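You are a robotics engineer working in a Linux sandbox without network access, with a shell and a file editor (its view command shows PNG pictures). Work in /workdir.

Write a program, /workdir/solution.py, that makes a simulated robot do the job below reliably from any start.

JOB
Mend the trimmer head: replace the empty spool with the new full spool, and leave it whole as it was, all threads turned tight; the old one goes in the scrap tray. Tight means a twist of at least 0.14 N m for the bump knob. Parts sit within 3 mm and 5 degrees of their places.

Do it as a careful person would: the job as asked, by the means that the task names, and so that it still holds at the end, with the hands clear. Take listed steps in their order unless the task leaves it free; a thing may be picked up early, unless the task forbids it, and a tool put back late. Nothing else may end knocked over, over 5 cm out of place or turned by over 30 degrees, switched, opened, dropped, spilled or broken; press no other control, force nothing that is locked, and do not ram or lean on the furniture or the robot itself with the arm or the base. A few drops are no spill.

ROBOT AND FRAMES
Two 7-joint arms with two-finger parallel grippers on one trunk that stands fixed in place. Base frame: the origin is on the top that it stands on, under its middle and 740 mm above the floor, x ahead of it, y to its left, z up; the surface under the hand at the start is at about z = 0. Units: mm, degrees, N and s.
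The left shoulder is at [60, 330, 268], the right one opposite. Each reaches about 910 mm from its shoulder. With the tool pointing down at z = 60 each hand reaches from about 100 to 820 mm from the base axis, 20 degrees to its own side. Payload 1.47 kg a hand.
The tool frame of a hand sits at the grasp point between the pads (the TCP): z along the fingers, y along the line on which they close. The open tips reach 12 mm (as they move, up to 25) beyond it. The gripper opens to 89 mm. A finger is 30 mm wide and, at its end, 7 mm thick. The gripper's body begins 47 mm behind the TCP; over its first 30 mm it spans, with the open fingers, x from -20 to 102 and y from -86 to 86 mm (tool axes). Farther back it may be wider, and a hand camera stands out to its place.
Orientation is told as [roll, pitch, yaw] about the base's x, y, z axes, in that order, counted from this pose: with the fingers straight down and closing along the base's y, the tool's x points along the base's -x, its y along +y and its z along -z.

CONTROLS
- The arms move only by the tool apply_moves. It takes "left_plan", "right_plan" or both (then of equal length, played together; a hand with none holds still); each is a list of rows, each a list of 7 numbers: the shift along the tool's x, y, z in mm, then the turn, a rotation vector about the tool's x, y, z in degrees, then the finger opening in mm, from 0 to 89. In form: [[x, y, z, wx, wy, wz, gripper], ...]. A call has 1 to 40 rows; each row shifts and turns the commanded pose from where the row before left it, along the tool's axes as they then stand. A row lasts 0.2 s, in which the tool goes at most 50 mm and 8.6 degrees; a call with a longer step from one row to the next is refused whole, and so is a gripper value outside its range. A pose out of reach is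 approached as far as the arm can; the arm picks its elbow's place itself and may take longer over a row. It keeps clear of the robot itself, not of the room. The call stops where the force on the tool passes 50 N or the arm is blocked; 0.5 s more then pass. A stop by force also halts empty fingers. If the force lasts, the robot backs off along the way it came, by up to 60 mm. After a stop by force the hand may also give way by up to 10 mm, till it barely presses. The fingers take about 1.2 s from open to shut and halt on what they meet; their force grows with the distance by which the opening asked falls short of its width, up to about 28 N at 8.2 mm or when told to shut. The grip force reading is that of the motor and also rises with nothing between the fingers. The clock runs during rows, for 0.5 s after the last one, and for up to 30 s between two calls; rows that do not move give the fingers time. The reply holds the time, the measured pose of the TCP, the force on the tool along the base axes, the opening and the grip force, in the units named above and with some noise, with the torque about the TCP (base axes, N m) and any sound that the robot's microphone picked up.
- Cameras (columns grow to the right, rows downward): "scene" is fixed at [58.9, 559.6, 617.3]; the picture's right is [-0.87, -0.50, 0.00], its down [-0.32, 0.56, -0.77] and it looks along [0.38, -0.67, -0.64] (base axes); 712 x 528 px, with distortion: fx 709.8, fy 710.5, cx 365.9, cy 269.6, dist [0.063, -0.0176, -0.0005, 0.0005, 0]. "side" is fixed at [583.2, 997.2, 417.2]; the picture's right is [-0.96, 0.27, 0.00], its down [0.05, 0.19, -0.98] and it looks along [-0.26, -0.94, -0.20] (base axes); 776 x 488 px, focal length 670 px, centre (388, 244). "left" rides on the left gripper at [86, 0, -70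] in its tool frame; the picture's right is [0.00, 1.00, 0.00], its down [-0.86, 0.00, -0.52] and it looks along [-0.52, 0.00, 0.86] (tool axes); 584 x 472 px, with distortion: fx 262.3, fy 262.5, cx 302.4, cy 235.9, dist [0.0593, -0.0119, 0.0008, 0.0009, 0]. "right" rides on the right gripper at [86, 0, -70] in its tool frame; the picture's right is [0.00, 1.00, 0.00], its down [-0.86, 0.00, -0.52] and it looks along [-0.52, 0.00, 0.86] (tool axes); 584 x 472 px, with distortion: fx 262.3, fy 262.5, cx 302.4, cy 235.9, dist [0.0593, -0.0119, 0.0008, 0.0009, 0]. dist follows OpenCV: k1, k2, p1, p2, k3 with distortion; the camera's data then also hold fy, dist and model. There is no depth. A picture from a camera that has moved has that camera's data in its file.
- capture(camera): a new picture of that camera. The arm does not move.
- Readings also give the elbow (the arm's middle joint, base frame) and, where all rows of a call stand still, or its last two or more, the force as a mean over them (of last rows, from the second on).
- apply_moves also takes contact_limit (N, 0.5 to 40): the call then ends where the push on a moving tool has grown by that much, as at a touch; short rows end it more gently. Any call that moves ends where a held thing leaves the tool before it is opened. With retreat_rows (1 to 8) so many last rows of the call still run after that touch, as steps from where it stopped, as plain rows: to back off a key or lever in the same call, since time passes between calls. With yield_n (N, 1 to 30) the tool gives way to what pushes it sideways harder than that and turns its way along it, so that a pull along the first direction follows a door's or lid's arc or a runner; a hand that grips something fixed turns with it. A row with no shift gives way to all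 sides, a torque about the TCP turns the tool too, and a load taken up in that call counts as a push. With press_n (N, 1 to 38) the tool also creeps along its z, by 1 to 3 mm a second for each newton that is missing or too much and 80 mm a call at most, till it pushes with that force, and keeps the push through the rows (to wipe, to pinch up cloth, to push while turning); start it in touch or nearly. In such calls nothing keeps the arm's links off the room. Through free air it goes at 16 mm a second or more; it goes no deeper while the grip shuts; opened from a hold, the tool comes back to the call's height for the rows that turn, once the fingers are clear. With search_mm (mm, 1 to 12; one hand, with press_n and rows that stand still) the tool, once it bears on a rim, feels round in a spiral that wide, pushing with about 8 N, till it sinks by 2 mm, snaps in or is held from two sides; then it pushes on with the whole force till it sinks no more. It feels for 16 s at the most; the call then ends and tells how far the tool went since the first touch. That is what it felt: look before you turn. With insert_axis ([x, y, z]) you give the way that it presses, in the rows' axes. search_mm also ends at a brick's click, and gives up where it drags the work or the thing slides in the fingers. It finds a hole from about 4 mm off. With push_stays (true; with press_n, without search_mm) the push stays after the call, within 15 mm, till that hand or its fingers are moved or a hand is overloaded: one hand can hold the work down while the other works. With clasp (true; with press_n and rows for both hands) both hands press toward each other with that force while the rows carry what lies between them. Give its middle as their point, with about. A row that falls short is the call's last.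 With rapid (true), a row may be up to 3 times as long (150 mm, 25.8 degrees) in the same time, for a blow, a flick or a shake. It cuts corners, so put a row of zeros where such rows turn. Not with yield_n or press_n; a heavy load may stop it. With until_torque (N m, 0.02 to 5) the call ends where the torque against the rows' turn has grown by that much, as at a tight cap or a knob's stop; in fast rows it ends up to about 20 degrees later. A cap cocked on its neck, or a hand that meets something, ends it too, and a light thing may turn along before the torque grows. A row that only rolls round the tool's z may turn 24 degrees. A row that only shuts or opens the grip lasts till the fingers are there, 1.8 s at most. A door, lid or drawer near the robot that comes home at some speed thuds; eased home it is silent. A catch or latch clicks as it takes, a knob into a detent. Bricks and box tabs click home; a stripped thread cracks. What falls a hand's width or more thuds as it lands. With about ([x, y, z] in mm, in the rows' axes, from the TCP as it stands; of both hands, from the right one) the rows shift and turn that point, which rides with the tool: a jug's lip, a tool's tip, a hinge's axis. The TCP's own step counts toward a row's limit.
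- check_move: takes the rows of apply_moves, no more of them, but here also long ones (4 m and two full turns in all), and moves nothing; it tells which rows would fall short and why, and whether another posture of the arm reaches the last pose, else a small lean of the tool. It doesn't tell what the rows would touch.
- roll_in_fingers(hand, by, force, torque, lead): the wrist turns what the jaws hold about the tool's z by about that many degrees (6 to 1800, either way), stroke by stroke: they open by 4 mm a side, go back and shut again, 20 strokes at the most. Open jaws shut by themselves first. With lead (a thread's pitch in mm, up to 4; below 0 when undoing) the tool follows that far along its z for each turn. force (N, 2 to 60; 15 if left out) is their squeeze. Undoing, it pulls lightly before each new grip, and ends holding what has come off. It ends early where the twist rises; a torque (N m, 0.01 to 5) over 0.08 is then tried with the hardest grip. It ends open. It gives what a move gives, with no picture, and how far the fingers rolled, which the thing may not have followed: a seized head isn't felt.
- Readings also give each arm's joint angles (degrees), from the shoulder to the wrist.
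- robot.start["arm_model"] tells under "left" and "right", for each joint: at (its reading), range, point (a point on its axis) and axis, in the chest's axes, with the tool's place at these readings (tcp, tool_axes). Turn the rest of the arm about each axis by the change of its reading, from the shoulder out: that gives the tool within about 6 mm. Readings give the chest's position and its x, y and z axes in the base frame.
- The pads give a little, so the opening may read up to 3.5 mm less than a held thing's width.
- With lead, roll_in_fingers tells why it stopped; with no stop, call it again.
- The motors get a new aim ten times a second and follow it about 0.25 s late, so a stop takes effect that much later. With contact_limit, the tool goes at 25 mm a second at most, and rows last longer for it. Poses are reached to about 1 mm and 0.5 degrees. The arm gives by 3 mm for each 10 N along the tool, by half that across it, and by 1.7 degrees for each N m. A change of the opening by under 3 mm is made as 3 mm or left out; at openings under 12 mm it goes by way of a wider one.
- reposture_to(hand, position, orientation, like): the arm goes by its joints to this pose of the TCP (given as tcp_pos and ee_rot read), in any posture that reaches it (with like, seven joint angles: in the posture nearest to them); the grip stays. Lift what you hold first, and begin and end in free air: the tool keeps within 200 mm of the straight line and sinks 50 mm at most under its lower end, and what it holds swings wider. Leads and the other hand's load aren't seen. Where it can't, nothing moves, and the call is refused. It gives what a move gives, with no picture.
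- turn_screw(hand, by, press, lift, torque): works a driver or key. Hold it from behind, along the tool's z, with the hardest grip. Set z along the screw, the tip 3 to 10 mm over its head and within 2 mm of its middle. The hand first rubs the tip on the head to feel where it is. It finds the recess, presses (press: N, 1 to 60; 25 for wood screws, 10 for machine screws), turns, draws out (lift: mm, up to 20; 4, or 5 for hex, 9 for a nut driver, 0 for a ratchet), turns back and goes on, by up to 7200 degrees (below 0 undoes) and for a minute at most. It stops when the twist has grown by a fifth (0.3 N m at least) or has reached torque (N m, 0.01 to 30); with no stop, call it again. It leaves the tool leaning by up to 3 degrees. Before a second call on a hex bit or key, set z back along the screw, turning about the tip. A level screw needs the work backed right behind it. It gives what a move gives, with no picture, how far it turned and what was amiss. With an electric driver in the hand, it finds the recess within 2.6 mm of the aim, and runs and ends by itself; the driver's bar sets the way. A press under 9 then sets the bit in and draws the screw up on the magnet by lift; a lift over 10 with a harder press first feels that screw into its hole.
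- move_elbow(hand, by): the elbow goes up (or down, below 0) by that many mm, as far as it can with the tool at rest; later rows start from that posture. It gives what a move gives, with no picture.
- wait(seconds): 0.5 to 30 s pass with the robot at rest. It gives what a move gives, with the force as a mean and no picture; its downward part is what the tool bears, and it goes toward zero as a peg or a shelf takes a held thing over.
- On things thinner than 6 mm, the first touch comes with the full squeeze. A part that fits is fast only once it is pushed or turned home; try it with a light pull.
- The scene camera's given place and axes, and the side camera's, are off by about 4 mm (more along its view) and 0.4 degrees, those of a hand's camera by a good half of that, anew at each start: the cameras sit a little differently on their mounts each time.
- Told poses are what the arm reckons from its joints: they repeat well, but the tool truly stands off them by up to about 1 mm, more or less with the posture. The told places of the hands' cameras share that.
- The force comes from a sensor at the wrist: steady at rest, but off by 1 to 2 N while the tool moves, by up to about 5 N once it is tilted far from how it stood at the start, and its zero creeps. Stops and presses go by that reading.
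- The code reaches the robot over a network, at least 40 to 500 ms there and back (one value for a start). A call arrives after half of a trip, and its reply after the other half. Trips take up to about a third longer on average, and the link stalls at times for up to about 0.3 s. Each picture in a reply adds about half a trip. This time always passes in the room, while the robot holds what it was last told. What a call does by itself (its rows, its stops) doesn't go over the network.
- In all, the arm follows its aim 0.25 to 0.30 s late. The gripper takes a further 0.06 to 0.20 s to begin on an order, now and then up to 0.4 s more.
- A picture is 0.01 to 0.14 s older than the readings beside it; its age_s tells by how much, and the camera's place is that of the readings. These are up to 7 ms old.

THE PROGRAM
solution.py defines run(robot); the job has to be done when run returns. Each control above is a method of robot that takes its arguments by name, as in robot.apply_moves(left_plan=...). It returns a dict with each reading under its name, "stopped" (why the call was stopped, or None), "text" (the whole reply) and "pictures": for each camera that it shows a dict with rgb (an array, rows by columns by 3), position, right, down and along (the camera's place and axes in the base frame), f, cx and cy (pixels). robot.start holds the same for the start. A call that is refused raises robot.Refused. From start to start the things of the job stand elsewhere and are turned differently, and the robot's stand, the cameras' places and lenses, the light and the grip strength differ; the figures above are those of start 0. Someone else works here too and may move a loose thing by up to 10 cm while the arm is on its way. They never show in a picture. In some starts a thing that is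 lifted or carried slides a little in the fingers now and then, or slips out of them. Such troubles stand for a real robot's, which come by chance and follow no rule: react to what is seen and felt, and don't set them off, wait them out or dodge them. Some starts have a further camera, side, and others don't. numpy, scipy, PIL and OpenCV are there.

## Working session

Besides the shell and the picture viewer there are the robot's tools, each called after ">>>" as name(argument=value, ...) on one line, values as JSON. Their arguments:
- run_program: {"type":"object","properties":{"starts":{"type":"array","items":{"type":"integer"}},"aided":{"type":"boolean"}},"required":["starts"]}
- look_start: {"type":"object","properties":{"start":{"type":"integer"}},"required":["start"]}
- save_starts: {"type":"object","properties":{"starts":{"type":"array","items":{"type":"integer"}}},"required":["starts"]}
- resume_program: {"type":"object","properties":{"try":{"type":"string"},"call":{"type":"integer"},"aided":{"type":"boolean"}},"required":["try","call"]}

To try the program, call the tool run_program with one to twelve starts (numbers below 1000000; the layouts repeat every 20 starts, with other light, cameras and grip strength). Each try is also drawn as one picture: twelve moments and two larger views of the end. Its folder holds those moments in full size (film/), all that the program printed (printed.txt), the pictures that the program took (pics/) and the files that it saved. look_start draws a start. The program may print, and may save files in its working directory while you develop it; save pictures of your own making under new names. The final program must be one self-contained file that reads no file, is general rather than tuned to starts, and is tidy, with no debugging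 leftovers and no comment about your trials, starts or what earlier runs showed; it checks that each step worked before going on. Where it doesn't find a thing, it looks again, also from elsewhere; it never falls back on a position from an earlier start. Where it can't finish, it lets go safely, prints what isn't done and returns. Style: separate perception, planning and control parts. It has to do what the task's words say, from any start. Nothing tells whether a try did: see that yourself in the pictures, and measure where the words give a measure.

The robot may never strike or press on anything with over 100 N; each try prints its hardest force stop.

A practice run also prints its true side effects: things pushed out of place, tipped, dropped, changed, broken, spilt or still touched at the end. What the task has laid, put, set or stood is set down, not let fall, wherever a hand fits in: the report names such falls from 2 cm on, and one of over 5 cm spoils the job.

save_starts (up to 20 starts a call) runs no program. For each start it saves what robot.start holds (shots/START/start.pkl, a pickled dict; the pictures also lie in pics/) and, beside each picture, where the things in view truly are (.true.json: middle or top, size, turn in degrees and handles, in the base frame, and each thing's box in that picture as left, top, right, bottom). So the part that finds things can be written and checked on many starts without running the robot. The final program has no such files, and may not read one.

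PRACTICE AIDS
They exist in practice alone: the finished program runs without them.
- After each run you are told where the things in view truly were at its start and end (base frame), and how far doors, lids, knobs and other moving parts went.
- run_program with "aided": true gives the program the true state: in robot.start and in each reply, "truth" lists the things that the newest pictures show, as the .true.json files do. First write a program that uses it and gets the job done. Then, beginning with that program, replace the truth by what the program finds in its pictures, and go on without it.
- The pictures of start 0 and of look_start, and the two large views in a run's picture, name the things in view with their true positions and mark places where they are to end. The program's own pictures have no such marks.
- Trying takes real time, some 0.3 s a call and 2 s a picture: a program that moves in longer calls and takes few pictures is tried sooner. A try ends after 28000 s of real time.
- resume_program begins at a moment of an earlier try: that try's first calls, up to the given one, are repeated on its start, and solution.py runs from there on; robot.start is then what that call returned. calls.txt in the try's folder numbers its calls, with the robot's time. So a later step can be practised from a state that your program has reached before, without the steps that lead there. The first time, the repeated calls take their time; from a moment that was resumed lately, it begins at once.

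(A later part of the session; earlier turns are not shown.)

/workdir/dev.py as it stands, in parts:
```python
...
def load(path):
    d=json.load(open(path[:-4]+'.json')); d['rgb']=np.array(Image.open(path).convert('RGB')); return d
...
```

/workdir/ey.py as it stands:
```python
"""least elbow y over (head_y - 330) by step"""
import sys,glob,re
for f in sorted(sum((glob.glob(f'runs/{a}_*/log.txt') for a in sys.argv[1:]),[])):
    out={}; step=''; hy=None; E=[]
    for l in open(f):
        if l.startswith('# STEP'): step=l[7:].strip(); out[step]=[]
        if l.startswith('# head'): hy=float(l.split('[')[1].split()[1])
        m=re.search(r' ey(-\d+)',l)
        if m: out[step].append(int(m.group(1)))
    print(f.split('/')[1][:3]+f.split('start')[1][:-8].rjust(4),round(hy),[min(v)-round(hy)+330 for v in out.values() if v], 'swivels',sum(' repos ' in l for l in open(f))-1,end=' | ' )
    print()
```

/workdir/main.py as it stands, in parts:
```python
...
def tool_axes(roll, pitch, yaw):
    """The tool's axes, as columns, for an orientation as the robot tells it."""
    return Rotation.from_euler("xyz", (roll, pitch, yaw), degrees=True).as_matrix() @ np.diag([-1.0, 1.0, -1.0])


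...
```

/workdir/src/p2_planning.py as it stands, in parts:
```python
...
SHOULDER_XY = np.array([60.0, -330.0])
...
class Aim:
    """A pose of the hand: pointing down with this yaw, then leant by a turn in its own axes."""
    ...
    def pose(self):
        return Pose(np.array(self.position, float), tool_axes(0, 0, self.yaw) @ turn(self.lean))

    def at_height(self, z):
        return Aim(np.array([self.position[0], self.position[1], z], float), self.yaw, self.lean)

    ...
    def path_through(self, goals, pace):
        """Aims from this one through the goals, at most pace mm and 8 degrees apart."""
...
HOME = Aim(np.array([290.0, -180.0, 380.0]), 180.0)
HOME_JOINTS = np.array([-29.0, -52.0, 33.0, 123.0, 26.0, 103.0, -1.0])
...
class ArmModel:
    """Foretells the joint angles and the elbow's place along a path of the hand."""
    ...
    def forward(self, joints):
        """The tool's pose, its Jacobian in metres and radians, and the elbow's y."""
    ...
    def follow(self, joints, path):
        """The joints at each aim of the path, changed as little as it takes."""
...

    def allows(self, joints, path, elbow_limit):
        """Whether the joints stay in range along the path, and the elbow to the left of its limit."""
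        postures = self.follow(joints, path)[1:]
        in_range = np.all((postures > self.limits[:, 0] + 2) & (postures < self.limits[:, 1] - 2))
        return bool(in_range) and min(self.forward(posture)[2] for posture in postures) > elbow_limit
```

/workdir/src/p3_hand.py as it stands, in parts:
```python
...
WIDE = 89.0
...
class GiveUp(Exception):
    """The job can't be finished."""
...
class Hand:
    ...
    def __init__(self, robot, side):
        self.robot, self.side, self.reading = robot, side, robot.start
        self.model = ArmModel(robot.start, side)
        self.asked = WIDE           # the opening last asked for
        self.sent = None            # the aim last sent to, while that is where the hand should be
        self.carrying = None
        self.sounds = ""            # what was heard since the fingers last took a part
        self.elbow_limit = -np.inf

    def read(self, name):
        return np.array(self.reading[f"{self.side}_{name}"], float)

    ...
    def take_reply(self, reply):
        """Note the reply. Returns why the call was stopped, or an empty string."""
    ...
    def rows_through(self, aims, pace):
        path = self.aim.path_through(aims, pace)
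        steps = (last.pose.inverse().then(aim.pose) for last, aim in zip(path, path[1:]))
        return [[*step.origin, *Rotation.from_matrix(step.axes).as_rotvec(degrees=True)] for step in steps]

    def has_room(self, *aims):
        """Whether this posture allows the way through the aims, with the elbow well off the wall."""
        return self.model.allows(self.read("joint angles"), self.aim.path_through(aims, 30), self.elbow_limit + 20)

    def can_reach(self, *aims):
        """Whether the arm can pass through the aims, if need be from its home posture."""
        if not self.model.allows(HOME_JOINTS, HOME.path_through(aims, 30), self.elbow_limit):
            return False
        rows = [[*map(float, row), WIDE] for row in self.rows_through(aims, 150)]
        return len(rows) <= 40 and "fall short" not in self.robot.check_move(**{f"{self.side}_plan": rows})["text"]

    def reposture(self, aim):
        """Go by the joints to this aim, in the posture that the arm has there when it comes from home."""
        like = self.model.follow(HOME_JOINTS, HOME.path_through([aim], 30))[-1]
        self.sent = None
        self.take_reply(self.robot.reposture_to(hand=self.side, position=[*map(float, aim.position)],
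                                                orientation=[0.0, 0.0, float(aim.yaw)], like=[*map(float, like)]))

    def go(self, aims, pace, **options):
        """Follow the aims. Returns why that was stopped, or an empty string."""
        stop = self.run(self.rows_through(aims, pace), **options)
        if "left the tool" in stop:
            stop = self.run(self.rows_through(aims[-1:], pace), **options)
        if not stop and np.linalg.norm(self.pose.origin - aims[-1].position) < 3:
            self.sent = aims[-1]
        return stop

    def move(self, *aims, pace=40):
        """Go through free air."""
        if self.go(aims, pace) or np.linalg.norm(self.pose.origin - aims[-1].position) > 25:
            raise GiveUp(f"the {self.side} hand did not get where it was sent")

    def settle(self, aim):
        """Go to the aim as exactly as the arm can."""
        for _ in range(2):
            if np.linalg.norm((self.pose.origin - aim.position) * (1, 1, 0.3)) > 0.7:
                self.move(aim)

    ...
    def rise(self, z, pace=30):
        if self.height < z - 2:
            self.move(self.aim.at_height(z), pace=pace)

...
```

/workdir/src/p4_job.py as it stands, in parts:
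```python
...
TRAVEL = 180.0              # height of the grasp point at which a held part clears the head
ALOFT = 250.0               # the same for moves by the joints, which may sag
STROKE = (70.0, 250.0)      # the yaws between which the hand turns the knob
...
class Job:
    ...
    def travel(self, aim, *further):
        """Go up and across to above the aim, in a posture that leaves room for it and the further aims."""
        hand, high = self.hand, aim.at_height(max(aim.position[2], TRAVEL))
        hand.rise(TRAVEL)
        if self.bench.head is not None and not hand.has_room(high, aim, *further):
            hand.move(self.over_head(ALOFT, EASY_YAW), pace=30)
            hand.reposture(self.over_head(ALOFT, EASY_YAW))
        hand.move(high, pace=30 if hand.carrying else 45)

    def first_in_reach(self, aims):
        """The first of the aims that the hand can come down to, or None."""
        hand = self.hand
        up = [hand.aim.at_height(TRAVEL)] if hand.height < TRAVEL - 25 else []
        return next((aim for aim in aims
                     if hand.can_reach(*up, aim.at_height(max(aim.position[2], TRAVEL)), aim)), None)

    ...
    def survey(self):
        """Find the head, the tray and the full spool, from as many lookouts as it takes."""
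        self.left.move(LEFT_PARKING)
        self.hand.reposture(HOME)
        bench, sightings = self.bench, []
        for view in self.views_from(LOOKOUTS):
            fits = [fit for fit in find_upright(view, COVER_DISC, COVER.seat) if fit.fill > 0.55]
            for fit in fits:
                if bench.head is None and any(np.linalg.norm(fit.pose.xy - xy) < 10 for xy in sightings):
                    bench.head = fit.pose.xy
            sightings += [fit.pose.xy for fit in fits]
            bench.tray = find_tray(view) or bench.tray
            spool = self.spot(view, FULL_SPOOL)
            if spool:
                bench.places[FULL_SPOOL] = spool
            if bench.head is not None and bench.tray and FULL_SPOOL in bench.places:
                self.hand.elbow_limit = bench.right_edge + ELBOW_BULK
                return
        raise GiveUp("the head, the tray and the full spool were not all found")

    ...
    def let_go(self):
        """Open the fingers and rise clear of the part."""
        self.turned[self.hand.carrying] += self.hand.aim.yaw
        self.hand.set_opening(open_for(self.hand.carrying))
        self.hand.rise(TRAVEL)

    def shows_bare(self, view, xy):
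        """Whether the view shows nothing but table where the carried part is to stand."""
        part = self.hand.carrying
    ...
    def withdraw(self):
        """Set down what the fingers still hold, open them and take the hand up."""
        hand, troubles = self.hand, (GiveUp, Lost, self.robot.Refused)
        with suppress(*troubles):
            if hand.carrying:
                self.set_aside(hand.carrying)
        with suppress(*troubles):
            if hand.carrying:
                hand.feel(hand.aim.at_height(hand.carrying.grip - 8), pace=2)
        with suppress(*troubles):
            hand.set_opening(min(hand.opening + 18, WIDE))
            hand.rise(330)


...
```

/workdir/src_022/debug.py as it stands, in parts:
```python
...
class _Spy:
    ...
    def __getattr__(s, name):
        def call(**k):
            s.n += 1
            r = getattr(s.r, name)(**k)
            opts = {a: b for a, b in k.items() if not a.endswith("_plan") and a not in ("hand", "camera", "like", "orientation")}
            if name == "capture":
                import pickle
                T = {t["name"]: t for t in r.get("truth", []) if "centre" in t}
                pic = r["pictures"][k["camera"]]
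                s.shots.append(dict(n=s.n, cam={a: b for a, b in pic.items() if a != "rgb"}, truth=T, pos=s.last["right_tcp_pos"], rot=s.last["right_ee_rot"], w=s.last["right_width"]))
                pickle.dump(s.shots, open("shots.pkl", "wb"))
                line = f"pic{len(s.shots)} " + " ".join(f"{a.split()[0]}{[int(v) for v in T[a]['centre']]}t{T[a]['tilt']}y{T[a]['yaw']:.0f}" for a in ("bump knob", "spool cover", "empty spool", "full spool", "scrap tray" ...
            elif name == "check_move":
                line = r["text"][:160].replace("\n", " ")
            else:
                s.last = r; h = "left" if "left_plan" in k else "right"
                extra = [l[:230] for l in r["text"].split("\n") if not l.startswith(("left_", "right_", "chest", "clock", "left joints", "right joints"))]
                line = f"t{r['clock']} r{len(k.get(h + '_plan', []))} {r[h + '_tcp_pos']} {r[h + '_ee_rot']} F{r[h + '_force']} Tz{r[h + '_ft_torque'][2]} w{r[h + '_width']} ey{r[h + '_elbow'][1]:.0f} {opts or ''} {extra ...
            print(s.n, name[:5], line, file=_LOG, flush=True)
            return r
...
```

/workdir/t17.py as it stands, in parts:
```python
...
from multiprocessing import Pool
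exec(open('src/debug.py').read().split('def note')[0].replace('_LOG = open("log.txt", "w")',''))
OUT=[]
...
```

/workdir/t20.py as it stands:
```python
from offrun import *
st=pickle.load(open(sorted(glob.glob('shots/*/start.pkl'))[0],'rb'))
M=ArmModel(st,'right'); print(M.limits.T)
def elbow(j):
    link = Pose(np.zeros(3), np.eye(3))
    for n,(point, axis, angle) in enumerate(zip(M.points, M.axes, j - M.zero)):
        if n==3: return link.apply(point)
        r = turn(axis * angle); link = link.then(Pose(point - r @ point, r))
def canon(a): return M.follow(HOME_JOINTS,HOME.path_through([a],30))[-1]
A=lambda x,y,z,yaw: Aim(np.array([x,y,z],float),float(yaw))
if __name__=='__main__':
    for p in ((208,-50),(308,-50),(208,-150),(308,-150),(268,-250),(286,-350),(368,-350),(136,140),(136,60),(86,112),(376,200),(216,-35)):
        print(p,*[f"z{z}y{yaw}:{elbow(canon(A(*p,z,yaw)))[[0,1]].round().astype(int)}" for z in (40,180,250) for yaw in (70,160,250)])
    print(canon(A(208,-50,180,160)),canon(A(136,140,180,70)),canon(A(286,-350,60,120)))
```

```bash
cd /workdir && python3 - <<'EOF'
def sub(f, old, new):
    s=open(f).read(); assert s.count(old)==1, (f, s.count(old), old[:60]); open(f,'w').write(s.replace(old,new))
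def cut(f,a,b,new):
    s=open(f).read(); i=s.index(a); j=s.index(b,i) if b else len(s); open(f,'w').write(s[:i]+new+s[j:])
P='src/p2_planning.py'; H='src/p3_hand.py'; J='src/p4_job.py'
cut(P,'    def allows(self',None,'''    def home_posture(self, aim):
        """The joints at this aim when the arm comes straight from home; its elbow is then well inside."""
        return self.follow(HOME_JOINTS, HOME.path_through([aim], 30))[-1]

    def free_part(self, joints, path, elbow_limit):
        """The path as far as the joints stay in range and the elbow stays to the left of its limit."""
        for count, posture in enumerate(self.follow(joints, path)[1:], 1):
            in_range = np.all((posture > self.limits[:, 0] + 2) & (posture < self.limits[:, 1] - 2))
            if not in_range or self.forward(posture)[2] < elbow_limit:
                return path[:count]
        return path


''')
cut(H,'    def has_room(self','    def go(self','''    def can_reach(self, *aims):
        """Whether the arm can pass through the aims, if need be with its elbow swung back."""
        path = HOME.path_through(aims, 30)
        if len(self.model.free_part(HOME_JOINTS, path, self.elbow_limit + 20)) < len(path):
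            return False
        rows = [[*map(float, row), WIDE] for row in self.rows_through(aims, 150)]
        return len(rows) <= 40 and "fall short" not in self.robot.check_move(**{f"{self.side}_plan": rows})["text"]

    def reposture(self, aim, like):
        """Go by the joints to this aim, in the posture nearest to the given one."""
        orientation = Rotation.from_matrix(aim.pose.axes @ tool_axes(0, 0, 0).T).as_euler("xyz", degrees=True)
        self.sent = None
        self.take_reply(self.robot.reposture_to(hand=self.side, position=aim.position.tolist(),
                                                orientation=orientation.tolist(), like=like.tolist()))

    def swing_elbow(self):
        """Bring the arm toward its home posture, in steps so small that the hand stays in place."""
        aim, start = self.aim, self.read("joint angles")
        end = self.model.home_posture(aim)
        with suppress(self.robot.Refused):
            for like in np.linspace(start, end, 2 + int(abs(end - start).max() / 20))[1:]:
                self.reposture(aim, like)

''')
sub(H,'''    def settle(self, aim):''','''    def cross(self, goal, further=(), pace=40):
        """Go far through free air, in a posture that then leaves room for the further aims.

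        Where the elbow would stray toward the wall, the hand stops till the elbow is swung back.
        """
        for margin in (45, 45, 20, 0):
            path, whole = (self.aim.path_through(aims, 30) for aims in ([goal], [goal, *further]))
            free = self.model.free_part(self.read("joint angles"), whole, self.elbow_limit + margin)
            self.move(free[:len(path)][-1], pace=pace)
            if len(free) == len(whole):
                return
            self.swing_elbow()
        raise GiveUp("there is no room for the elbow")

    def settle(self, aim):''')
sub(H,'self.elbow_limit = -np.inf','self.elbow_limit = SHOULDER_XY[1]')
cut(J,'        hand, high = self.hand, aim.at_height','    def first_in_reach','''        self.hand.rise(TRAVEL)
        self.hand.cross(aim.at_height(max(aim.position[2], TRAVEL)), (aim, *further), 30 if self.hand.carrying else 45)

''')
sub(J,'self.hand.reposture(HOME)','self.hand.reposture(HOME, HOME_JOINTS)')
sub(J,'ALOFT = 250.0               # the same for moves by the joints, which may sag','ALOFT = 250.0               # height for a wider look')
sub(J,'''            hand.rise(330)''','''            hand.rise(TRAVEL)
            hand.cross(hand.aim.at_height(330))''')
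sub('src/debug.py','("left_", "right_", "chest", "clock",','("left_", "right_", "chest", "clock", "head pan",')
sub('src/debug.py','"camera", "like", "orientation")','"camera", "like", "orientation", "position")')
EOF
python3 build.py debug.py; cat > t23.py <<'EOF'
from t20 import *
log,st=pickle.load(open('runs/025_start14/probe.pkl','rb'))
import t20; M=t20.M=ArmModel(st,'right')
for e in (log[15],log[34]):
    a=Aim(*e['a1']); g=A(208,-150,180,160); path=M.free_part(e['j1'],a.path_through([g],30),-460+45); j=M.follow(e['j1'],path)[-1]; a=path[-1]
    end=M.home_posture(a); likes=np.linspace(j,end,2+int(abs(end-j).max()/20)); print(a.position,j,end,len(likes)-1)
    real=[M.follow(l,[a,a,a])[-1] for l in likes]
    for p,q in zip(real,real[1:]):
        t=M.forward((p+q)/2)[0]; print('   mid dev',t.origin-a.position,round(180-t.tilt,1),t20.elbow(q))
EOF
python3 t23.py
```

```text
[[-175. -116. -175.   -3. -175.  -95. -175.]
 [ 175.  118.  175.  181.  175.  178.  175.]]
[ 208. -150.  180.] [ 15.2 -56.8  32.  162.2  27.8  72.3  44.9] [-15.6 -81.5  50.2 158.5  49.7  95.4  20.7] 2
   mid dev [-0.8 -0.7  2.6] 0.2 [-194.7 -290.   416.8]
   mid dev [-0.9 -0.7  2.5] 0.2 [-203.4 -214.5  344.6]
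[ 208. -150.  180.] [ 11.7 -58.6  34.7 161.9  30.4  73.9  42.3] [-15.6 -81.5  50.2 158.5  49.7  95.4  20.7] 2
   mid dev [-0.7 -0.5  2.1] 0.1 [-197.1 -282.1  410.2]
   mid dev [-0.8 -0.6  2. ] 0.1 [-203.4 -214.5  344.6]
```

>>> run_program(starts=[114,142,162,124,134,135,136,123,125,126,127,128])

```text
start 114: the program ran to its end; ended at 369 s after 233 calls; force stops 2, the hardest at 69 N; side effects: none; picture: runs/026_start114/film.png
truly, at the start (base frame, mm): full spool middle [174.0, 155.0, 26.0], turned 158.0 degrees; spool cover middle [258.0, -50.0, 81.0], turned -90.0 degrees; bump knob middle [258.0, -50.0, 108.0], turned -90.0 degrees; scrap top [318.0, -250.0, 4.0], turned -90.0 degrees; scrap tray middle [318.0, -250.0, 16.0], turned -90.0 degrees; trimmer head leaflet middle [529.0, 6.0, 133.0], turned -92.0 degrees; air filter pod middle [354.0, 335.0, 28.0], turned -90.0 degrees; carburetor middle [272.0, 329.0, 32.0], turned -90.0 degrees
truly, at the end (base frame, mm): full spool middle [259.0, -50.0, 70.0], turned 158.0 degrees; spool cover middle [258.0, -50.0, 81.0], turned -90.0 degrees; bump knob middle [258.0, -50.0, 115.0], turned -7.0 degrees; empty spool middle [317.0, -244.0, 30.0], turned -133.0 degrees; scrap top [318.0, -250.0, 4.0], turned -90.0 degrees; trimmer head leaflet middle [529.0, 6.0, 133.0], turned -92.0 degrees; small spark plug middle [270.0, 421.0, 39.0], turned -90.0 degrees; scrap tray middle [318.0, -250.0, 16.0], turned -90.0 degrees; reed block middle [354.0, 417.0, 28.0], turned -90.0 degrees; finned head middle [393.0, 535.0, 12.0], turned 0.0 degrees; plug cap middle [270.0, 377.0, 30.0], turned -90.0 degrees; engine leaflet middle [566.0, 610.0, 133.0], turned -90.0 degrees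; cap nut middle [222.0, 429.0, 20.0], turned -90.0 degrees; cylinder barrel middle [393.0, 675.0, 27.0], turned -180.0 degrees; cap nut middle [222.0, 393.0, 20.0], turned -90.0 degrees; air filter pod middle [354.0, 335.0, 28.0], turned -90.0 degrees
Stopped: the right hand did not get where it was sent. Not done: screw the knob tight.

start 142: the program ran to its end; ended at 497 s after 301 calls; force stops 0; side effects: none; picture: runs/026_start142/film.png
truly, at the start (base frame, mm): full spool middle [169.0, 30.0, 26.0], turned 129.0 degrees; spool cover middle [208.0, -150.0, 81.0], turned -90.0 degrees; bump knob middle [208.0, -150.0, 108.0], turned -90.0 degrees; scrap top [268.0, -350.0, 4.0], turned -90.0 degrees; trimmer head leaflet middle [412.0, -28.0, 133.0], turned -85.0 degrees; scrap tray middle [268.0, -350.0, 16.0], turned -90.0 degrees
truly, at the end (base frame, mm): full spool middle [209.0, -150.0, 70.0], turned 129.0 degrees; spool cover middle [208.0, -150.0, 81.0], turned -91.0 degrees; bump knob middle [208.0, -150.0, 108.0], turned -36.0 degrees; empty spool middle [283.0, -343.0, 30.0], turned -130.0 degrees; scrap top [268.0, -350.0, 4.0], turned -90.0 degrees; trimmer head leaflet middle [412.0, -28.0, 133.0], turned -85.0 degrees; engine leaflet middle [517.0, 510.0, 133.0], turned -90.0 degrees; scrap tray middle [268.0, -350.0, 16.0], turned -90.0 degrees; finned head middle [343.0, 435.0, 12.0], turned 0.0 degrees; reed block middle [304.0, 317.0, 28.0], turned -90.0 degrees; small spark plug middle [220.0, 321.0, 39.0], turned -90.0 degrees
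The spool is changed and the knob is tight.

start 162: the program ran to its end; ended at 526 s after 307 calls; force stops 0; side effects: none; picture: runs/026_start162/film.png
truly, at the start (base frame, mm): full spool middle [169.0, 30.0, 26.0], turned 129.0 degrees; spool cover middle [208.0, -150.0, 81.0], turned -90.0 degrees; bump knob middle [208.0, -150.0, 108.0], turned -90.0 degrees; scrap top [268.0, -350.0, 4.0], turned -90.0 degrees; trimmer head leaflet middle [412.0, -28.0, 133.0], turned -85.0 degrees; scrap tray middle [268.0, -350.0, 16.0], turned -90.0 degrees; air filter pod middle [304.0, 235.0, 28.0], turned -90.0 degrees; carburetor middle [222.0, 229.0, 32.0], turned -90.0 degrees
truly, at the end (base frame, mm): full spool middle [209.0, -150.0, 70.0], turned 129.0 degrees; spool cover middle [208.0, -150.0, 81.0], turned -93.0 degrees; bump knob middle [208.0, -150.0, 108.0], turned 85.0 degrees; empty spool middle [286.0, -343.0, 30.0], turned -130.0 degrees; scrap top [268.0, -350.0, 4.0], turned -90.0 degrees; trimmer head leaflet middle [412.0, -28.0, 133.0], turned -85.0 degrees; engine leaflet middle [517.0, 510.0, 133.0], turned -90.0 degrees; scrap tray middle [268.0, -350.0, 16.0], turned -90.0 degrees; finned head middle [343.0, 435.0, 12.0], turned 0.0 degrees; reed block middle [304.0, 317.0, 28.0], turned -90.0 degrees; small spark plug middle [220.0, 321.0, 39.0], turned -90.0 degrees
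The spool is changed and the knob is tight.

start 124: the program ran to its end; ended at 474 s after 307 calls; force stops 0; side effects: none; picture: runs/026_start124/film.png
truly, at the start (base frame, mm): full spool middle [294.0, 171.0, 26.0], turned 153.0 degrees; spool cover middle [208.0, -50.0, 81.0], turned -90.0 degrees; bump knob middle [208.0, -50.0, 108.0], turned -90.0 degrees; scrap top [268.0, -250.0, 4.0], turned -90.0 degrees; trimmer head leaflet middle [482.0, -124.0, 133.0], turned -87.0 degrees; scrap tray middle [268.0, -250.0, 16.0], turned -90.0 degrees; air filter pod middle [304.0, 335.0, 28.0], turned -90.0 degrees; carburetor middle [222.0, 329.0, 32.0], turned -90.0 degrees
truly, at the end (base frame, mm): full spool middle [209.0, -50.0, 70.0], turned 153.0 degrees; spool cover middle [208.0, -50.0, 81.0], turned -90.0 degrees; bump knob middle [208.0, -50.0, 108.0], turned 84.0 degrees; empty spool middle [280.0, -244.0, 30.0], turned -130.0 degrees; scrap top [268.0, -250.0, 4.0], turned -90.0 degrees; trimmer head leaflet middle [482.0, -124.0, 133.0], turned -87.0 degrees; engine leaflet middle [516.0, 610.0, 133.0], turned -90.0 degrees; scrap tray middle [268.0, -250.0, 16.0], turned -90.0 degrees; reed block middle [304.0, 417.0, 28.0], turned -90.0 degrees; finned head middle [343.0, 535.0, 12.0], turned 0.0 degrees; small spark plug middle [220.0, 421.0, 39.0], turned -90.0 degrees; plug cap middle [220.0, 377.0, 30.0], turned -90.0 degrees; air filter pod middle [304.0, 335.0, 28.0], turned -90.0 degrees; cap nut middle [172.0, 429.0, 20.0], turned -90.0 degrees; carburetor middle [222.0, 329.0, 32.0], turned -90.0 degrees; cap nut middle [172.0, 393.0, 20.0], turned -90.0 degrees
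The spool is changed and the knob is tight.

start 134: the program ran to its end; ended at 487 s after 309 calls; force stops 0; side effects: none; picture: runs/026_start134/film.png
truly, at the start (base frame, mm): full spool middle [174.0, 155.0, 26.0], turned 158.0 degrees; spool cover middle [258.0, -50.0, 81.0], turned -90.0 degrees; bump knob middle [258.0, -50.0, 108.0], turned -90.0 degrees; scrap top [318.0, -250.0, 4.0], turned -90.0 degrees; trimmer head leaflet middle [529.0, 6.0, 133.0], turned -92.0 degrees; scrap tray middle [318.0, -250.0, 16.0], turned -90.0 degrees; air filter pod middle [354.0, 335.0, 28.0], turned -90.0 degrees; carburetor middle [272.0, 329.0, 32.0], turned -90.0 degrees; cap nut middle [222.0, 321.0, 20.0], turned -90.0 degrees; plug cap middle [270.0, 377.0, 30.0], turned -90.0 degrees; cap nut middle [222.0, 357.0, 20.0], turned -90.0 degrees; reed block middle [354.0, 417.0, 28.0], turned -90.0 degrees; small spark plug middle [270.0, 421.0, 39.0], turned -90.0 degrees; cap nut middle [222.0, 393.0, 20.0], turned -90.0 degrees
truly, at the end (base frame, mm): full spool middle [259.0, -50.0, 70.0], turned 158.0 degrees; spool cover middle [258.0, -50.0, 81.0], turned -91.0 degrees; bump knob middle [258.0, -50.0, 108.0], turned -26.0 degrees; empty spool middle [322.0, -241.0, 30.0], turned -131.0 degrees; scrap top [318.0, -250.0, 4.0], turned -90.0 degrees; trimmer head leaflet middle [529.0, 6.0, 133.0], turned -92.0 degrees; small spark plug middle [270.0, 421.0, 39.0], turned -90.0 degrees; scrap tray middle [318.0, -250.0, 16.0], turned -90.0 degrees; reed block middle [354.0, 417.0, 28.0], turned -90.0 degrees; finned head middle [393.0, 535.0, 12.0], turned 0.0 degrees; plug cap middle [270.0, 377.0, 30.0], turned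 -90.0 degrees; engine leaflet middle [566.0, 610.0, 133.0], turned -90.0 degrees; cap nut middle [222.0, 429.0, 20.0], turned -90.0 degrees; cap nut middle [222.0, 393.0, 20.0], turned -90.0 degrees; air filter pod middle [354.0, 335.0, 28.0], turned -90.0 degrees; carburetor middle [272.0, 329.0, 32.0], turned -90.0 degrees
The spool is changed and the knob is tight.

start 135: the program ran to its end; ended at 495 s after 309 calls; force stops 0; side effects: none; picture: runs/026_start135/film.png
truly, at the start (base frame, mm): full spool middle [251.0, 90.0, 26.0], turned 24.0 degrees; spool cover middle [208.0, -100.0, 81.0], turned -90.0 degrees; bump knob middle [208.0, -100.0, 108.0], turned -90.0 degrees; scrap top [268.0, -300.0, 4.0], turned -90.0 degrees; trimmer head leaflet middle [494.0, -153.0, 133.0], turned -96.0 degrees; scrap tray middle [268.0, -300.0, 16.0], turned -90.0 degrees; air filter pod middle [304.0, 285.0, 28.0], turned -90.0 degrees; carburetor middle [222.0, 279.0, 32.0], turned -90.0 degrees
truly, at the end (base frame, mm): full spool middle [209.0, -100.0, 70.0], turned -9.0 degrees; spool cover middle [208.0, -100.0, 81.0], turned -90.0 degrees; bump knob middle [208.0, -100.0, 108.0], turned 84.0 degrees; empty spool middle [288.0, -289.0, 30.0], turned -130.0 degrees; scrap top [268.0, -300.0, 4.0], turned -90.0 degrees; engine leaflet middle [516.0, 560.0, 133.0], turned -90.0 degrees; trimmer head leaflet middle [494.0, -153.0, 133.0], turned -96.0 degrees; scrap tray middle [268.0, -300.0, 16.0], turned -90.0 degrees; finned head middle [343.0, 485.0, 12.0], turned 0.0 degrees; reed block middle [304.0, 367.0, 28.0], turned -90.0 degrees; small spark plug middle [220.0, 371.0, 39.0], turned -90.0 degrees; plug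 cap middle [220.0, 327.0, 30.0], turned -90.0 degrees; cap nut middle [172.0, 379.0, 20.0], turned -90.0 degrees; air filter pod middle [304.0, 285.0, 28.0], turned -90.0 degrees; cap nut middle [172.0, 343.0, 20.0], turned -90.0 degrees
The spool is changed and the knob is tight.

start 136: the program ran to its end; ended at 540 s after 308 calls; force stops 0; side effects: none; picture: runs/026_start136/film.png
truly, at the start (base frame, mm): full spool middle [366.0, -6.0, 26.0], turned -95.0 degrees; spool cover middle [258.0, -50.0, 81.0], turned -90.0 degrees; bump knob middle [258.0, -50.0, 108.0], turned -90.0 degrees; scrap top [318.0, -250.0, 4.0], turned -90.0 degrees; trimmer head leaflet middle [547.0, 20.0, 133.0], turned -83.0 degrees; scrap tray middle [318.0, -250.0, 16.0], turned -90.0 degrees; air filter pod middle [354.0, 335.0, 28.0], turned -90.0 degrees; carburetor middle [272.0, 329.0, 32.0], turned -90.0 degrees; cap nut middle [222.0, 321.0, 20.0], turned -90.0 degrees
truly, at the end (base frame, mm): full spool middle [258.0, -50.0, 70.0], turned -5.0 degrees; spool cover middle [258.0, -50.0, 81.0], turned -91.0 degrees; bump knob middle [258.0, -50.0, 108.0], turned 87.0 degrees; empty spool middle [322.0, -243.0, 30.0], turned -130.0 degrees; scrap top [318.0, -250.0, 4.0], turned -90.0 degrees; trimmer head leaflet middle [547.0, 20.0, 133.0], turned -83.0 degrees; small spark plug middle [270.0, 421.0, 39.0], turned -90.0 degrees; scrap tray middle [318.0, -250.0, 16.0], turned -90.0 degrees; reed block middle [354.0, 417.0, 28.0], turned -90.0 degrees; finned head middle [393.0, 535.0, 12.0], turned 0.0 degrees; plug cap middle [270.0, 377.0, 30.0], turned -90.0 degrees; engine leaflet middle [567.0, 610.0, 133.0], turned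 -90.0 degrees; cap nut middle [222.0, 429.0, 20.0], turned -90.0 degrees; cap nut middle [222.0, 393.0, 20.0], turned -90.0 degrees; air filter pod middle [354.0, 335.0, 28.0], turned -90.0 degrees; carburetor middle [272.0, 329.0, 32.0], turned -90.0 degrees
The spool is changed and the knob is tight.

start 123: the program ran to its end; ended at 570 s after 301 calls; force stops 0; side effects: none; picture: runs/026_start123/film.png
truly, at the start (base frame, mm): full spool middle [179.0, 184.0, 26.0], turned 63.0 degrees; spool cover middle [258.0, -50.0, 81.0], turned -90.0 degrees; bump knob middle [258.0, -50.0, 108.0], turned -90.0 degrees; scrap top [318.0, -250.0, 4.0], turned -90.0 degrees; trimmer head leaflet middle [516.0, -128.0, 133.0], turned -88.0 degrees; scrap tray middle [318.0, -250.0, 16.0], turned -90.0 degrees; air filter pod middle [354.0, 335.0, 28.0], turned -90.0 degrees; carburetor middle [272.0, 329.0, 32.0], turned -90.0 degrees; cap nut middle [222.0, 321.0, 20.0], turned -90.0 degrees; plug cap middle [270.0, 377.0, 30.0], turned -90.0 degrees; cap nut middle [222.0, 357.0, 20.0], turned -90.0 degrees; reed block middle [354.0, 417.0, 28.0], turned -90.0 degrees; small spark plug middle [270.0, 421.0, 39.0], turned -90.0 degrees; cap nut middle [222.0, 393.0, 20.0], turned -90.0 degrees
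truly, at the end (base frame, mm): full spool middle [259.0, -50.0, 70.0], turned 62.0 degrees; spool cover middle [258.0, -50.0, 81.0], turned -91.0 degrees; bump knob middle [258.0, -50.0, 108.0], turned 110.0 degrees; empty spool middle [320.0, -247.0, 30.0], turned -131.0 degrees; scrap top [318.0, -250.0, 4.0], turned -90.0 degrees; trimmer head leaflet middle [516.0, -128.0, 133.0], turned -88.0 degrees; small spark plug middle [270.0, 421.0, 39.0], turned -90.0 degrees; scrap tray middle [318.0, -250.0, 16.0], turned -90.0 degrees; reed block middle [354.0, 417.0, 28.0], turned -90.0 degrees; finned head middle [393.0, 535.0, 12.0], turned 0.0 degrees; plug cap middle [270.0, 377.0, 30.0], turned -90.0 degrees; engine leaflet middle [566.0, 610.0, 133.0], turned -90.0 degrees; cap nut middle [222.0, 429.0, 20.0], turned -90.0 degrees; cap nut middle [222.0, 393.0, 20.0], turned -90.0 degrees; air filter pod middle [354.0, 335.0, 28.0], turned -90.0 degrees; carburetor middle [272.0, 329.0, 32.0], turned -90.0 degrees
The spool is changed and the knob is tight.

start 125: the program ran to its end; ended at 466 s after 297 calls; force stops 0; side effects: none; picture: runs/026_start125/film.png
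truly, at the start (base frame, mm): full spool middle [353.0, 65.0, 26.0], turned -46.0 degrees; spool cover middle [308.0, -100.0, 81.0], turned -90.0 degrees; bump knob middle [308.0, -100.0, 108.0], turned -90.0 degrees; scrap top [368.0, -300.0, 4.0], turned -90.0 degrees; scrap tray middle [368.0, -300.0, 16.0], turned -90.0 degrees; trimmer head leaflet middle [586.0, -49.0, 133.0], turned -96.0 degrees
truly, at the end (base frame, mm): full spool middle [309.0, -101.0, 70.0], turned -46.0 degrees; spool cover middle [308.0, -100.0, 81.0], turned -94.0 degrees; bump knob middle [308.0, -100.0, 108.0], turned -111.0 degrees; empty spool middle [370.0, -290.0, 30.0], turned -130.0 degrees; scrap top [368.0, -300.0, 4.0], turned -90.0 degrees; trimmer head leaflet middle [586.0, -49.0, 133.0], turned -96.0 degrees; scrap tray middle [368.0, -300.0, 16.0], turned -90.0 degrees; small spark plug middle [320.0, 371.0, 39.0], turned -90.0 degrees; reed block middle [404.0, 367.0, 28.0], turned -90.0 degrees; finned head middle [443.0, 485.0, 12.0], turned 0.0 degrees; cap nut middle [272.0, 379.0, 20.0], turned -90.0 degrees; plug cap middle [320.0, 327.0, 30.0], turned -90.0 degrees; cap nut middle [272.0, 343.0, 20.0], turned -90.0 degrees; engine leaflet middle [617.0, 560.0, 133.0], turned -90.0 degrees; carburetor middle [322.0, 279.0, 32.0], turned -90.0 degrees; cap nut middle [272.0, 307.0, 20.0], turned -90.0 degrees
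The spool is changed and the knob is tight.

start 126: the program ran to its end; ended at 594 s after 310 calls; force stops 0; side effects: none; picture: runs/026_start126/film.png
truly, at the start (base frame, mm): full spool middle [182.0, 94.0, 26.0], turned -142.0 degrees; spool cover middle [258.0, -50.0, 81.0], turned -90.0 degrees; bump knob middle [258.0, -50.0, 108.0], turned -90.0 degrees; scrap top [318.0, -250.0, 4.0], turned -90.0 degrees; scrap tray middle [318.0, -250.0, 16.0], turned -90.0 degrees; trimmer head leaflet middle [540.0, -156.0, 133.0], turned -94.0 degrees; air filter pod middle [354.0, 335.0, 28.0], turned -90.0 degrees
truly, at the end (base frame, mm): full spool middle [258.0, -50.0, 70.0], turned -142.0 degrees; spool cover middle [258.0, -50.0, 81.0], turned -92.0 degrees; bump knob middle [258.0, -50.0, 108.0], turned 54.0 degrees; empty spool middle [319.0, -249.0, 30.0], turned -134.0 degrees; scrap top [318.0, -250.0, 4.0], turned -90.0 degrees; small spark plug middle [270.0, 421.0, 39.0], turned -90.0 degrees; scrap tray middle [318.0, -250.0, 16.0], turned -90.0 degrees; trimmer head leaflet middle [540.0, -156.0, 133.0], turned -94.0 degrees; reed block middle [354.0, 417.0, 28.0], turned -90.0 degrees; finned head middle [393.0, 535.0, 12.0], turned 0.0 degrees; plug cap middle [270.0, 377.0, 30.0], turned -90.0 degrees; engine leaflet middle [566.0, 610.0, 133.0], turned -90.0 degrees; cap nut middle [222.0, 429.0, 20.0], turned -90.0 degrees; cylinder barrel middle [393.0, 675.0, 27.0], turned -180.0 degrees; cap nut middle [222.0, 393.0, 20.0], turned -90.0 degrees; air filter pod middle [354.0, 335.0, 28.0], turned -90.0 degrees
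The spool is changed and the knob is tight.

start 127: the program ran to its end; ended at 462 s after 295 calls; force stops 0; side effects: none; picture: runs/026_start127/film.png
truly, at the start (base frame, mm): full spool middle [291.0, 81.0, 26.0], turned 169.0 degrees; spool cover middle [308.0, -150.0, 81.0], turned -90.0 degrees; bump knob middle [308.0, -150.0, 108.0], turned -90.0 degrees; scrap top [368.0, -350.0, 4.0], turned -90.0 degrees; scrap tray middle [368.0, -350.0, 16.0], turned -90.0 degrees; trimmer head leaflet middle [609.0, -234.0, 133.0], turned -95.0 degrees; carburetor middle [322.0, 229.0, 32.0], turned -90.0 degrees; air filter pod middle [404.0, 235.0, 28.0], turned -90.0 degrees
truly, at the end (base frame, mm): full spool middle [309.0, -149.0, 70.0], turned 169.0 degrees; spool cover middle [308.0, -150.0, 81.0], turned -90.0 degrees; bump knob middle [308.0, -150.0, 108.0], turned -171.0 degrees; empty spool middle [368.0, -346.0, 30.0], turned -130.0 degrees; scrap top [368.0, -350.0, 4.0], turned -90.0 degrees; scrap tray middle [368.0, -350.0, 16.0], turned -90.0 degrees; trimmer head leaflet middle [609.0, -234.0, 133.0], turned -95.0 degrees; cylinder barrel middle [443.0, 575.0, 27.0], turned -180.0 degrees; small spark plug middle [320.0, 321.0, 39.0], turned -90.0 degrees; finned head middle [443.0, 435.0, 12.0], turned 0.0 degrees; head gasket middle [404.0, 671.0, 19.0], turned -90.0 degrees; engine leaflet middle [617.0, 510.0, 133.0], turned -90.0 degrees; reed block middle [404.0, 317.0, 28.0], turned -90.0 degrees; cap nut middle [272.0, 329.0, 20.0], turned -90.0 degrees; plug cap middle [320.0, 277.0, 30.0], turned -90.0 degrees; cap nut middle [272.0, 293.0, 20.0], turned -90.0 degrees
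The spool is changed and the knob is tight.

start 128: the program ran to its end; ended at 577 s after 306 calls; force stops 0; side effects: none; picture: runs/026_start128/film.png
truly, at the start (base frame, mm): full spool middle [293.0, 113.0, 26.0], turned -43.0 degrees; spool cover middle [258.0, -50.0, 81.0], turned -90.0 degrees; bump knob middle [258.0, -50.0, 108.0], turned -90.0 degrees; scrap top [318.0, -250.0, 4.0], turned -90.0 degrees; trimmer head leaflet middle [536.0, -160.0, 133.0], turned -84.0 degrees; scrap tray middle [318.0, -250.0, 16.0], turned -90.0 degrees; air filter pod middle [354.0, 335.0, 28.0], turned -90.0 degrees; carburetor middle [272.0, 329.0, 32.0], turned -90.0 degrees; cap nut middle [222.0, 321.0, 20.0], turned -90.0 degrees; plug cap middle [270.0, 377.0, 30.0], turned -90.0 degrees; cap nut middle [222.0, 357.0, 20.0], turned -90.0 degrees
truly, at the end (base frame, mm): full spool middle [259.0, -50.0, 70.0], turned -43.0 degrees; spool cover middle [258.0, -50.0, 81.0], turned -87.0 degrees; bump knob middle [258.0, -50.0, 108.0], turned 126.0 degrees; empty spool middle [322.0, -256.0, 30.0], turned -130.0 degrees; scrap top [318.0, -250.0, 4.0], turned -90.0 degrees; small spark plug middle [270.0, 421.0, 39.0], turned -90.0 degrees; trimmer head leaflet middle [536.0, -160.0, 133.0], turned -84.0 degrees; scrap tray middle [318.0, -250.0, 16.0], turned -90.0 degrees; reed block middle [354.0, 417.0, 28.0], turned -90.0 degrees; finned head middle [393.0, 535.0, 12.0], turned 0.0 degrees; plug cap middle [270.0, 377.0, 30.0], turned -90.0 degrees; engine leaflet middle [566.0, 610.0, 133.0], turned -90.0 degrees; cap nut middle [222.0, 429.0, 20.0], turned -90.0 degrees; cap nut middle [222.0, 393.0, 20.0],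 turned -90.0 degrees; air filter pod middle [354.0, 335.0, 28.0], turned -90.0 degrees; carburetor middle [272.0, 329.0, 32.0], turned -90.0 degrees
The spool is changed and the knob is tight.
```

```bash
cd /workdir && grep -A60 "STEP screw the knob" runs/026_start114/log.txt | grep -v -E "^# (   cand)| check " | cut -c1-300; python3 ev.py 026 | cut -c1-300; python3 ey.py 026
```

```text
# STEP screw the knob tight
203 apply t324.8 r1 [257.9, -50.3, 180.0] [-0.1, 0.2, 160.0] F[0.7, 0.1, 0.3] Tz0.0 w66.8 ey-185  
205 apply t327.3 r4 [153.3, 74.4, 180.5] [-0.2, -0.1, 159.9] F[0.4, 0.2, 0.0] Tz0.0 w66.8 ey-204  
206 captu pic20 
208 apply t329.2 r2 [153.5, 74.4, 180.4] [-0.2, -0.2, 174.9] F[0.4, 0.3, 0.1] Tz-0.01 w66.8 ey-210  
209 apply t334.7 r24 [153.0, 75.0, 59.6] [-0.2, -0.2, 174.8] F[0.6, 0.1, 0.1] Tz0.0 w66.8 ey-198 {'contact_limit': 5.0} 
210 captu pic21 
211 apply t336.2 r1 [151.5, 74.4, 60.0] [0.4, -0.1, 174.8] F[0.5, -0.1, -0.1] Tz-0.01 w66.8 ey-198  
212 apply t337.1 r1 [152.1, 75.6, 60.2] [0.0, 0.3, 174.9] F[0.8, 0.2, -0.1] Tz-0.01 w66.8 ey-199  
213 apply t339.2 r7 [151.8, 75.3, 24.7] [0.0, 0.2, 174.9] F[0.7, 0.2, -0.1] Tz0.0 w66.8 ey-185 {'contact_limit': 5.0} 
214 apply t341.4 r1 [151.8, 75.0, 25.3] [-0.2, -0.1, 175.1] F[0.7, 0.5, 0.5] Tz0.01 w48.3 ey-186  
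215 apply t343.6 r7 [151.7, 74.6, 36.9] [-0.2, -0.1, 175.1] F[0.6, 0.3, -0.4] Tz-0.01 w48.3 ey-193 {'contact_limit': 20} 
216 apply t347.0 r10 [151.0, 75.4, 180.0] [-0.1, 0.0, 175.1] F[0.5, 0.2, 0.0] Tz0.0 w48.3 ey-253  
217 apply t349.2 r6 [215.6, 0.7, 179.9] [0.2, -0.4, -140.0] F[0.4, 0.5, -0.4] Tz-0.01 w48.3 ey-288  
218 repos t350.3 r0 [215.6, 0.7, 180.2] [0.1, -0.2, -140.1] F[0.9, 0.3, -0.4] Tz0.0 w48.3 ey-258  
219 repos t351.4 r0 [215.9, 0.5, 180.0] [0.0, -0.3, -140.1] F[0.7, 0.2, -0.1] Tz0.0 w48.3 ey-234  
220 apply t352.9 r4 [257.6, -51.3, 179.9] [0.1, -0.2, -110.0] F[0.4, -0.1, -0.4] Tz0.0 w48.3 ey-252  
221 captu pic22 
# held bump knob [-0.8  0.2 25.7] ax[-0.1  0. ] o0.96 f0.96 s0.91 [-0.4  0.3 25.4] ax[-0.9  0. ] o0.96 f0.96 s0.90
# hold bump knob [ 0.2  0.  25.3] ax[-0.1  0. ] was [ 0.2 -0.  25.3] ax[-0.1  0. ]
222 apply t354.5 r2 [257.8, -50.7, 140.5] [0.2, 0.0, -109.8] F[1.0, 0.2, 0.1] Tz-0.01 w48.3 ey-244  
223 apply t355.4 r1 [257.9, -50.7, 135.7] [0.1, 0.0, -109.7] F[0.7, -0.5, -0.3] Tz0.0 w48.3 ey-243 {'contact_limit': 5.0} 
224 apply t356.7 r10 [257.6, -51.1, 134.2] [0.0, 0.0, -109.7] F[0.4, -0.2, 0.5] Tz-0.01 w48.3 ey-243 {'contact_limit': 3.5} ["stopped in row 3 (right hand): the force on the tool changed by as much as was asked; the commanded pose now lies on the row's line, as far along as the tool got"]
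# above 4.90
225 apply t358.0 r3 [257.7, -51.1, 134.1] [0.0, 0.0, -109.7] F[-0.9, -1.4, 5.6] Tz-0.01 w48.3 ey-243 {'press_n': 5} 
226 apply t361.8 r3 [257.5, -51.3, 134.1] [0.2, 0.6, -110.3] F[0.8, 0.2, 0.4] Tz-0.01 w48.3 ey-246 {'press_n': 7, 'search_mm': 6} ['the right tool went since the first touch: [-0.1, -0.2, 0.0]', 'stopped in row 3 (right hand): it sank and bears again, or is held from two sides; the commanded pose is
227 apply t362.9 r2 [256.8, -53.6, 138.5] [0.0, 0.5, -110.3] F[0.2, -0.7, -0.5] Tz-0.02 w48.3 ey-249  ['stops so far: 1, the hardest at 56 N', 'stopped in row 2 (right hand): the force on the tool passed its limit at 56 N (the readings are from after the stop); the commanded pose is now the measured
229 apply t364.3 r2 [256.5, -53.9, 141.0] [0.4, 0.8, -110.2] F[0.1, 0.7, 2.6] Tz0.04 w46.9 ey-252  ['stops so far: 2, the hardest at 69 N', 'stopped in row 2 (right hand): the force on the tool passed its limit at 69 N (the readings are from after the stop); the commanded pose is now the measured on
230 apply t365.5 r40 [256.6, -53.9, 141.4] [0.3, 0.7, -110.2] F[1.3, 0.0, 1.1] Tz0.02 w46.5 ey-252 {'contact_limit': 5.0} ['stops so far: 2, the hardest at 69 N', "stopped in row 2 (right hand): the force on the tool changed by as much as was asked; the commanded pose now lies on the row's line, as 
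231 apply t366.8 r1 [256.5, -53.9, 140.3] [0.2, 0.7, -110.2] F[0.6, 0.2, 0.5] Tz0.0 w64.0 ey-252  ['stops so far: 2, the hardest at 69 N']
232 apply t367.9 r2 [256.7, -54.0, 180.7] [0.3, 0.8, -110.2] F[0.8, 0.3, -0.2] Tz0.0 w64.0 ey-261  ['stops so far: 2, the hardest at 69 N']
233 apply t369.4 r4 [257.3, -54.3, 329.9] [0.4, 0.8, -110.2] F[0.6, 0.6, 0.1] Tz-0.02 w64.0 ey-265  ['stops so far: 2, the hardest at 69 N']
026_start114 109 repos; 110 repos; above 47.80 in put in the full spool; 185 repos; 186 repos; 218 repos; 219 repos; above 4.90 in screw the knob tight
026_start123 175 repos; 176 repos; 205 repos; 206 repos; above 2.60 in screw the knob tight
026_start124 128 repos; 129 repos; 158 repos; 159 repos; 160 repos; 185 repos; 186 repos; 215 repos
026_start125 
026_start126 109 repos; 110 repos; 111 repos; 217 repos; 218 repos
026_start127 
026_start128 210 repos; 211 repos; hold bump knob [-0.3 -0.  28.4] ax[0.1 0. ] was [-0.3 -0.  25.4] ax[0.1 0. ]; above 3.11 in screw the knob tight
026_start134 109 repos; 110 repos; 179 repos; 180 repos; 211 repos; 212 repos; hold bump knob [-0.6  0.  31.1] ax[-0.1  0. ] was [-0.6 -0.  24.5] ax[-0.1  0. ]; above 3.10 in screw the knob tight
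026_start135 128 repos; 129 repos; 130 repos; 188 repos; 189 repos
026_start136 109 repos; 110 repos; 218 repos; 219 repos
026_start142 126 repos; 127 repos; 128 repos; 181 repos; 182 repos; 183 repos
026_start162 109 repos; 110 repos; 111 repos; 130 repos; 131 repos; 132 repos; 186 repos; 187 repos; 188 repos; 216 repos
026 114 -50 [171, 136, 97, 90, 156, 97, 98, 92] swivels 6 | 
026 123 -50 [171, 138, 114, 155, 145, 95, 96, 90] swivels 4 | 
026 124 -50 [168, 107, 141, 115, 94, 90, 94, 77] swivels 8 | 
026 125 -100 [222, 196, 200, 180, 163, 160, 154, 107] swivels 0 | 
026 126 -50 [172, 135, 116, 92, 176, 121, 110, 87] swivels 5 | 
026 127 -150 [271, 239, 265, 275, 280, 293, 246, 186] swivels 0 | 
026 128 -50 [172, 136, 118, 141, 121, 109, 104, 94] swivels 2 | 
026 134 -50 [172, 140, 96, 89, 155, 97, 98, 91] swivels 6 | 
026 135 -100 [222, 142, 174, 156, 93, 108, 102, 83] swivels 5 | 
026 136 -50 [171, 138, 118, 90, 131, 111, 95, 90] swivels 4 | 
026 142 -150 [271, 170, 196, 206, 149, 142, 97, 77] swivels 6 | 
026 162 -150 [272, 174, 149, 104, 147, 141, 97, 93] swivels 10 | 
```

```bash
cd /workdir && grep -B7 -A12 "above 47.8" runs/026_start114/log.txt | grep -v -E "^# (   cand)| check " | cut -c1-250; cat > solution.py <<'EOF'
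def run(robot):
    r = robot.capture(camera="right")
    print([t for t in r["truth"] if t["name"] == "bump knob"], robot.start["right_tcp_pos"])
EOF
```

```text
157 apply t263.1 r8 [173.5, 154.8, 179.8] [0.1, 0.1, 160.1] F[0.7, 0.0, -0.8] Tz-0.01 w42.0 ey-198  
158 apply t265.5 r8 [257.1, -51.0, 179.8] [-0.1, 0.0, 160.1] F[0.5, 0.0, -0.6] Tz0.0 w42.0 ey-279  
159 captu pic14 
# held full spool [ 1.4  0.1 51. ] ax[0.1 0. ] o0.90 f0.81 s0.81 [ 1.5  0.1 51.2] ax[-0.2 -0. ] o0.91 f0.81 s0.81
# hold full spool [ 0.3  0.  52.7] ax[0.1 0. ] was [ 0.3  0.  52.7] ax[0.1 0. ]
160 apply t266.9 r1 [257.9, -50.5, 167.2] [0.0, 0.0, 160.0] F[0.6, 0.2, -0.7] Tz0.0 w42.0 ey-277  
161 apply t268.9 r13 [257.9, -50.2, 144.5] [-0.1, 0.1, 160.0] F[0.4, 0.2, -1.0] Tz-0.01 w42.0 ey-274 {'contact_limit': 5.0} ["stopped in row 7 (right hand): the force on the tool changed by as much as was asked; the commanded pose now lies on the row
# above 47.80
162 apply t270.2 r3 [257.7, -49.9, 138.0] [0.0, 0.0, 160.1] F[0.4, 0.1, -0.8] Tz0.0 w42.0 ey-274 {'press_n': 5} 
163 apply t272.3 r7 [257.4, -50.0, 103.8] [-0.1, 0.0, 160.1] F[0.7, 0.4, -0.2] Tz0.0 w42.0 ey-267 {'contact_limit': 5.0} 
164 apply t274.5 r11 [257.7, -49.7, 96.3] [0.0, 0.1, 160.1] F[0.6, 0.0, 0.3] Tz0.0 w42.0 ey-265 {'contact_limit': 3.5} ["stopped in row 7 (right hand): the force on the tool changed by as much as was asked; the commanded pose now lies on the row's li
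# above -0.40
165 apply t275.8 r1 [257.7, -49.7, 96.2] [0.0, 0.0, 160.1] F[0.7, 0.2, 0.2] Tz0.0 w59.1 ey-265  
166 apply t277.1 r3 [257.3, -50.2, 179.7] [-0.1, 0.1, 160.0] F[0.8, -0.3, 0.2] Tz0.0 w59.1 ey-283  
168 apply t278.2 r1 [258.5, -50.8, 179.8] [0.0, 0.1, 160.0] F[0.8, 0.1, 0.3] Tz0.0 w59.1 ey-282  
169 captu pic15 
# seen full spool [257.9 -50.5  43.1] ax[0. 0.] o0.44 f0.99 s1.00
# STEP snap on the cover
170 apply t279.9 r1 [258.4, -50.8, 179.7] [0.0, 0.1, 160.0] F[0.9, 0.0, 0.5] Tz0.0 w70.0 ey-282  
```

>>> resume_program(try="026_start114", call=224, aided=true)

```text
start 114: the program ran to its end; ended at 355 s after 1 calls; force stops 0; side effects: th knob is still touched; picture: runs/027_start114/film.png
truly, at the start (base frame, mm): full spool middle [174.0, 155.0, 26.0], turned 158.0 degrees; spool cover middle [258.0, -50.0, 81.0], turned -90.0 degrees; bump knob middle [258.0, -50.0, 108.0], turned -90.0 degrees; scrap top [318.0, -250.0, 4.0], turned -90.0 degrees; scrap tray middle [318.0, -250.0, 16.0], turned -90.0 degrees; trimmer head leaflet middle [529.0, 6.0, 133.0], turned -92.0 degrees; air filter pod middle [354.0, 335.0, 28.0], turned -90.0 degrees; carburetor middle [272.0, 329.0, 32.0], turned -90.0 degrees
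truly, at the end (base frame, mm): full spool middle [259.0, -50.0, 70.0], turned 158.0 degrees; spool cover middle [258.0, -50.0, 81.0], turned -91.0 degrees; bump knob middle [258.0, -50.0, 115.0], turned -5.0 degrees; empty spool middle [317.0, -245.0, 30.0], turned -133.0 degrees; scrap top [318.0, -250.0, 4.0], turned -90.0 degrees; scrap tray middle [318.0, -250.0, 16.0], turned -90.0 degrees; trimmer head leaflet middle [529.0, 6.0, 133.0], turned -92.0 degrees; small spark plug middle [270.0, 421.0, 39.0], turned -90.0 degrees; reed block middle [354.0, 417.0, 28.0], turned -90.0 degrees; cap nut middle [222.0, 321.0, 20.0], turned -90.0 degrees; carburetor middle [272.0, 329.0, 32.0], turned -90.0 degrees; finned head middle [393.0, 535.0, 12.0], turned 0.0 degrees; plug cap middle [270.0, 377.0, 30.0], turned -90.0 degrees; engine leaflet middle [566.0, 610.0, 133.0], turned -90.0 degrees; cap nut middle [222.0, 429.0, 20.0], turned -90.0 degrees; cylinder barrel middle [393.0, 675.0, 27.0], turned -180.0 degrees
[{'name': 'bump knob', 'centre': [258.0, -50.0, 115.0], 'size': [50.0, 50.0, 23.0], 'yaw': -5.0, 'tilt': 0, 'foot_top_z': [104.0, 127.0]}] [257.7, -52.2, 131.8]
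```

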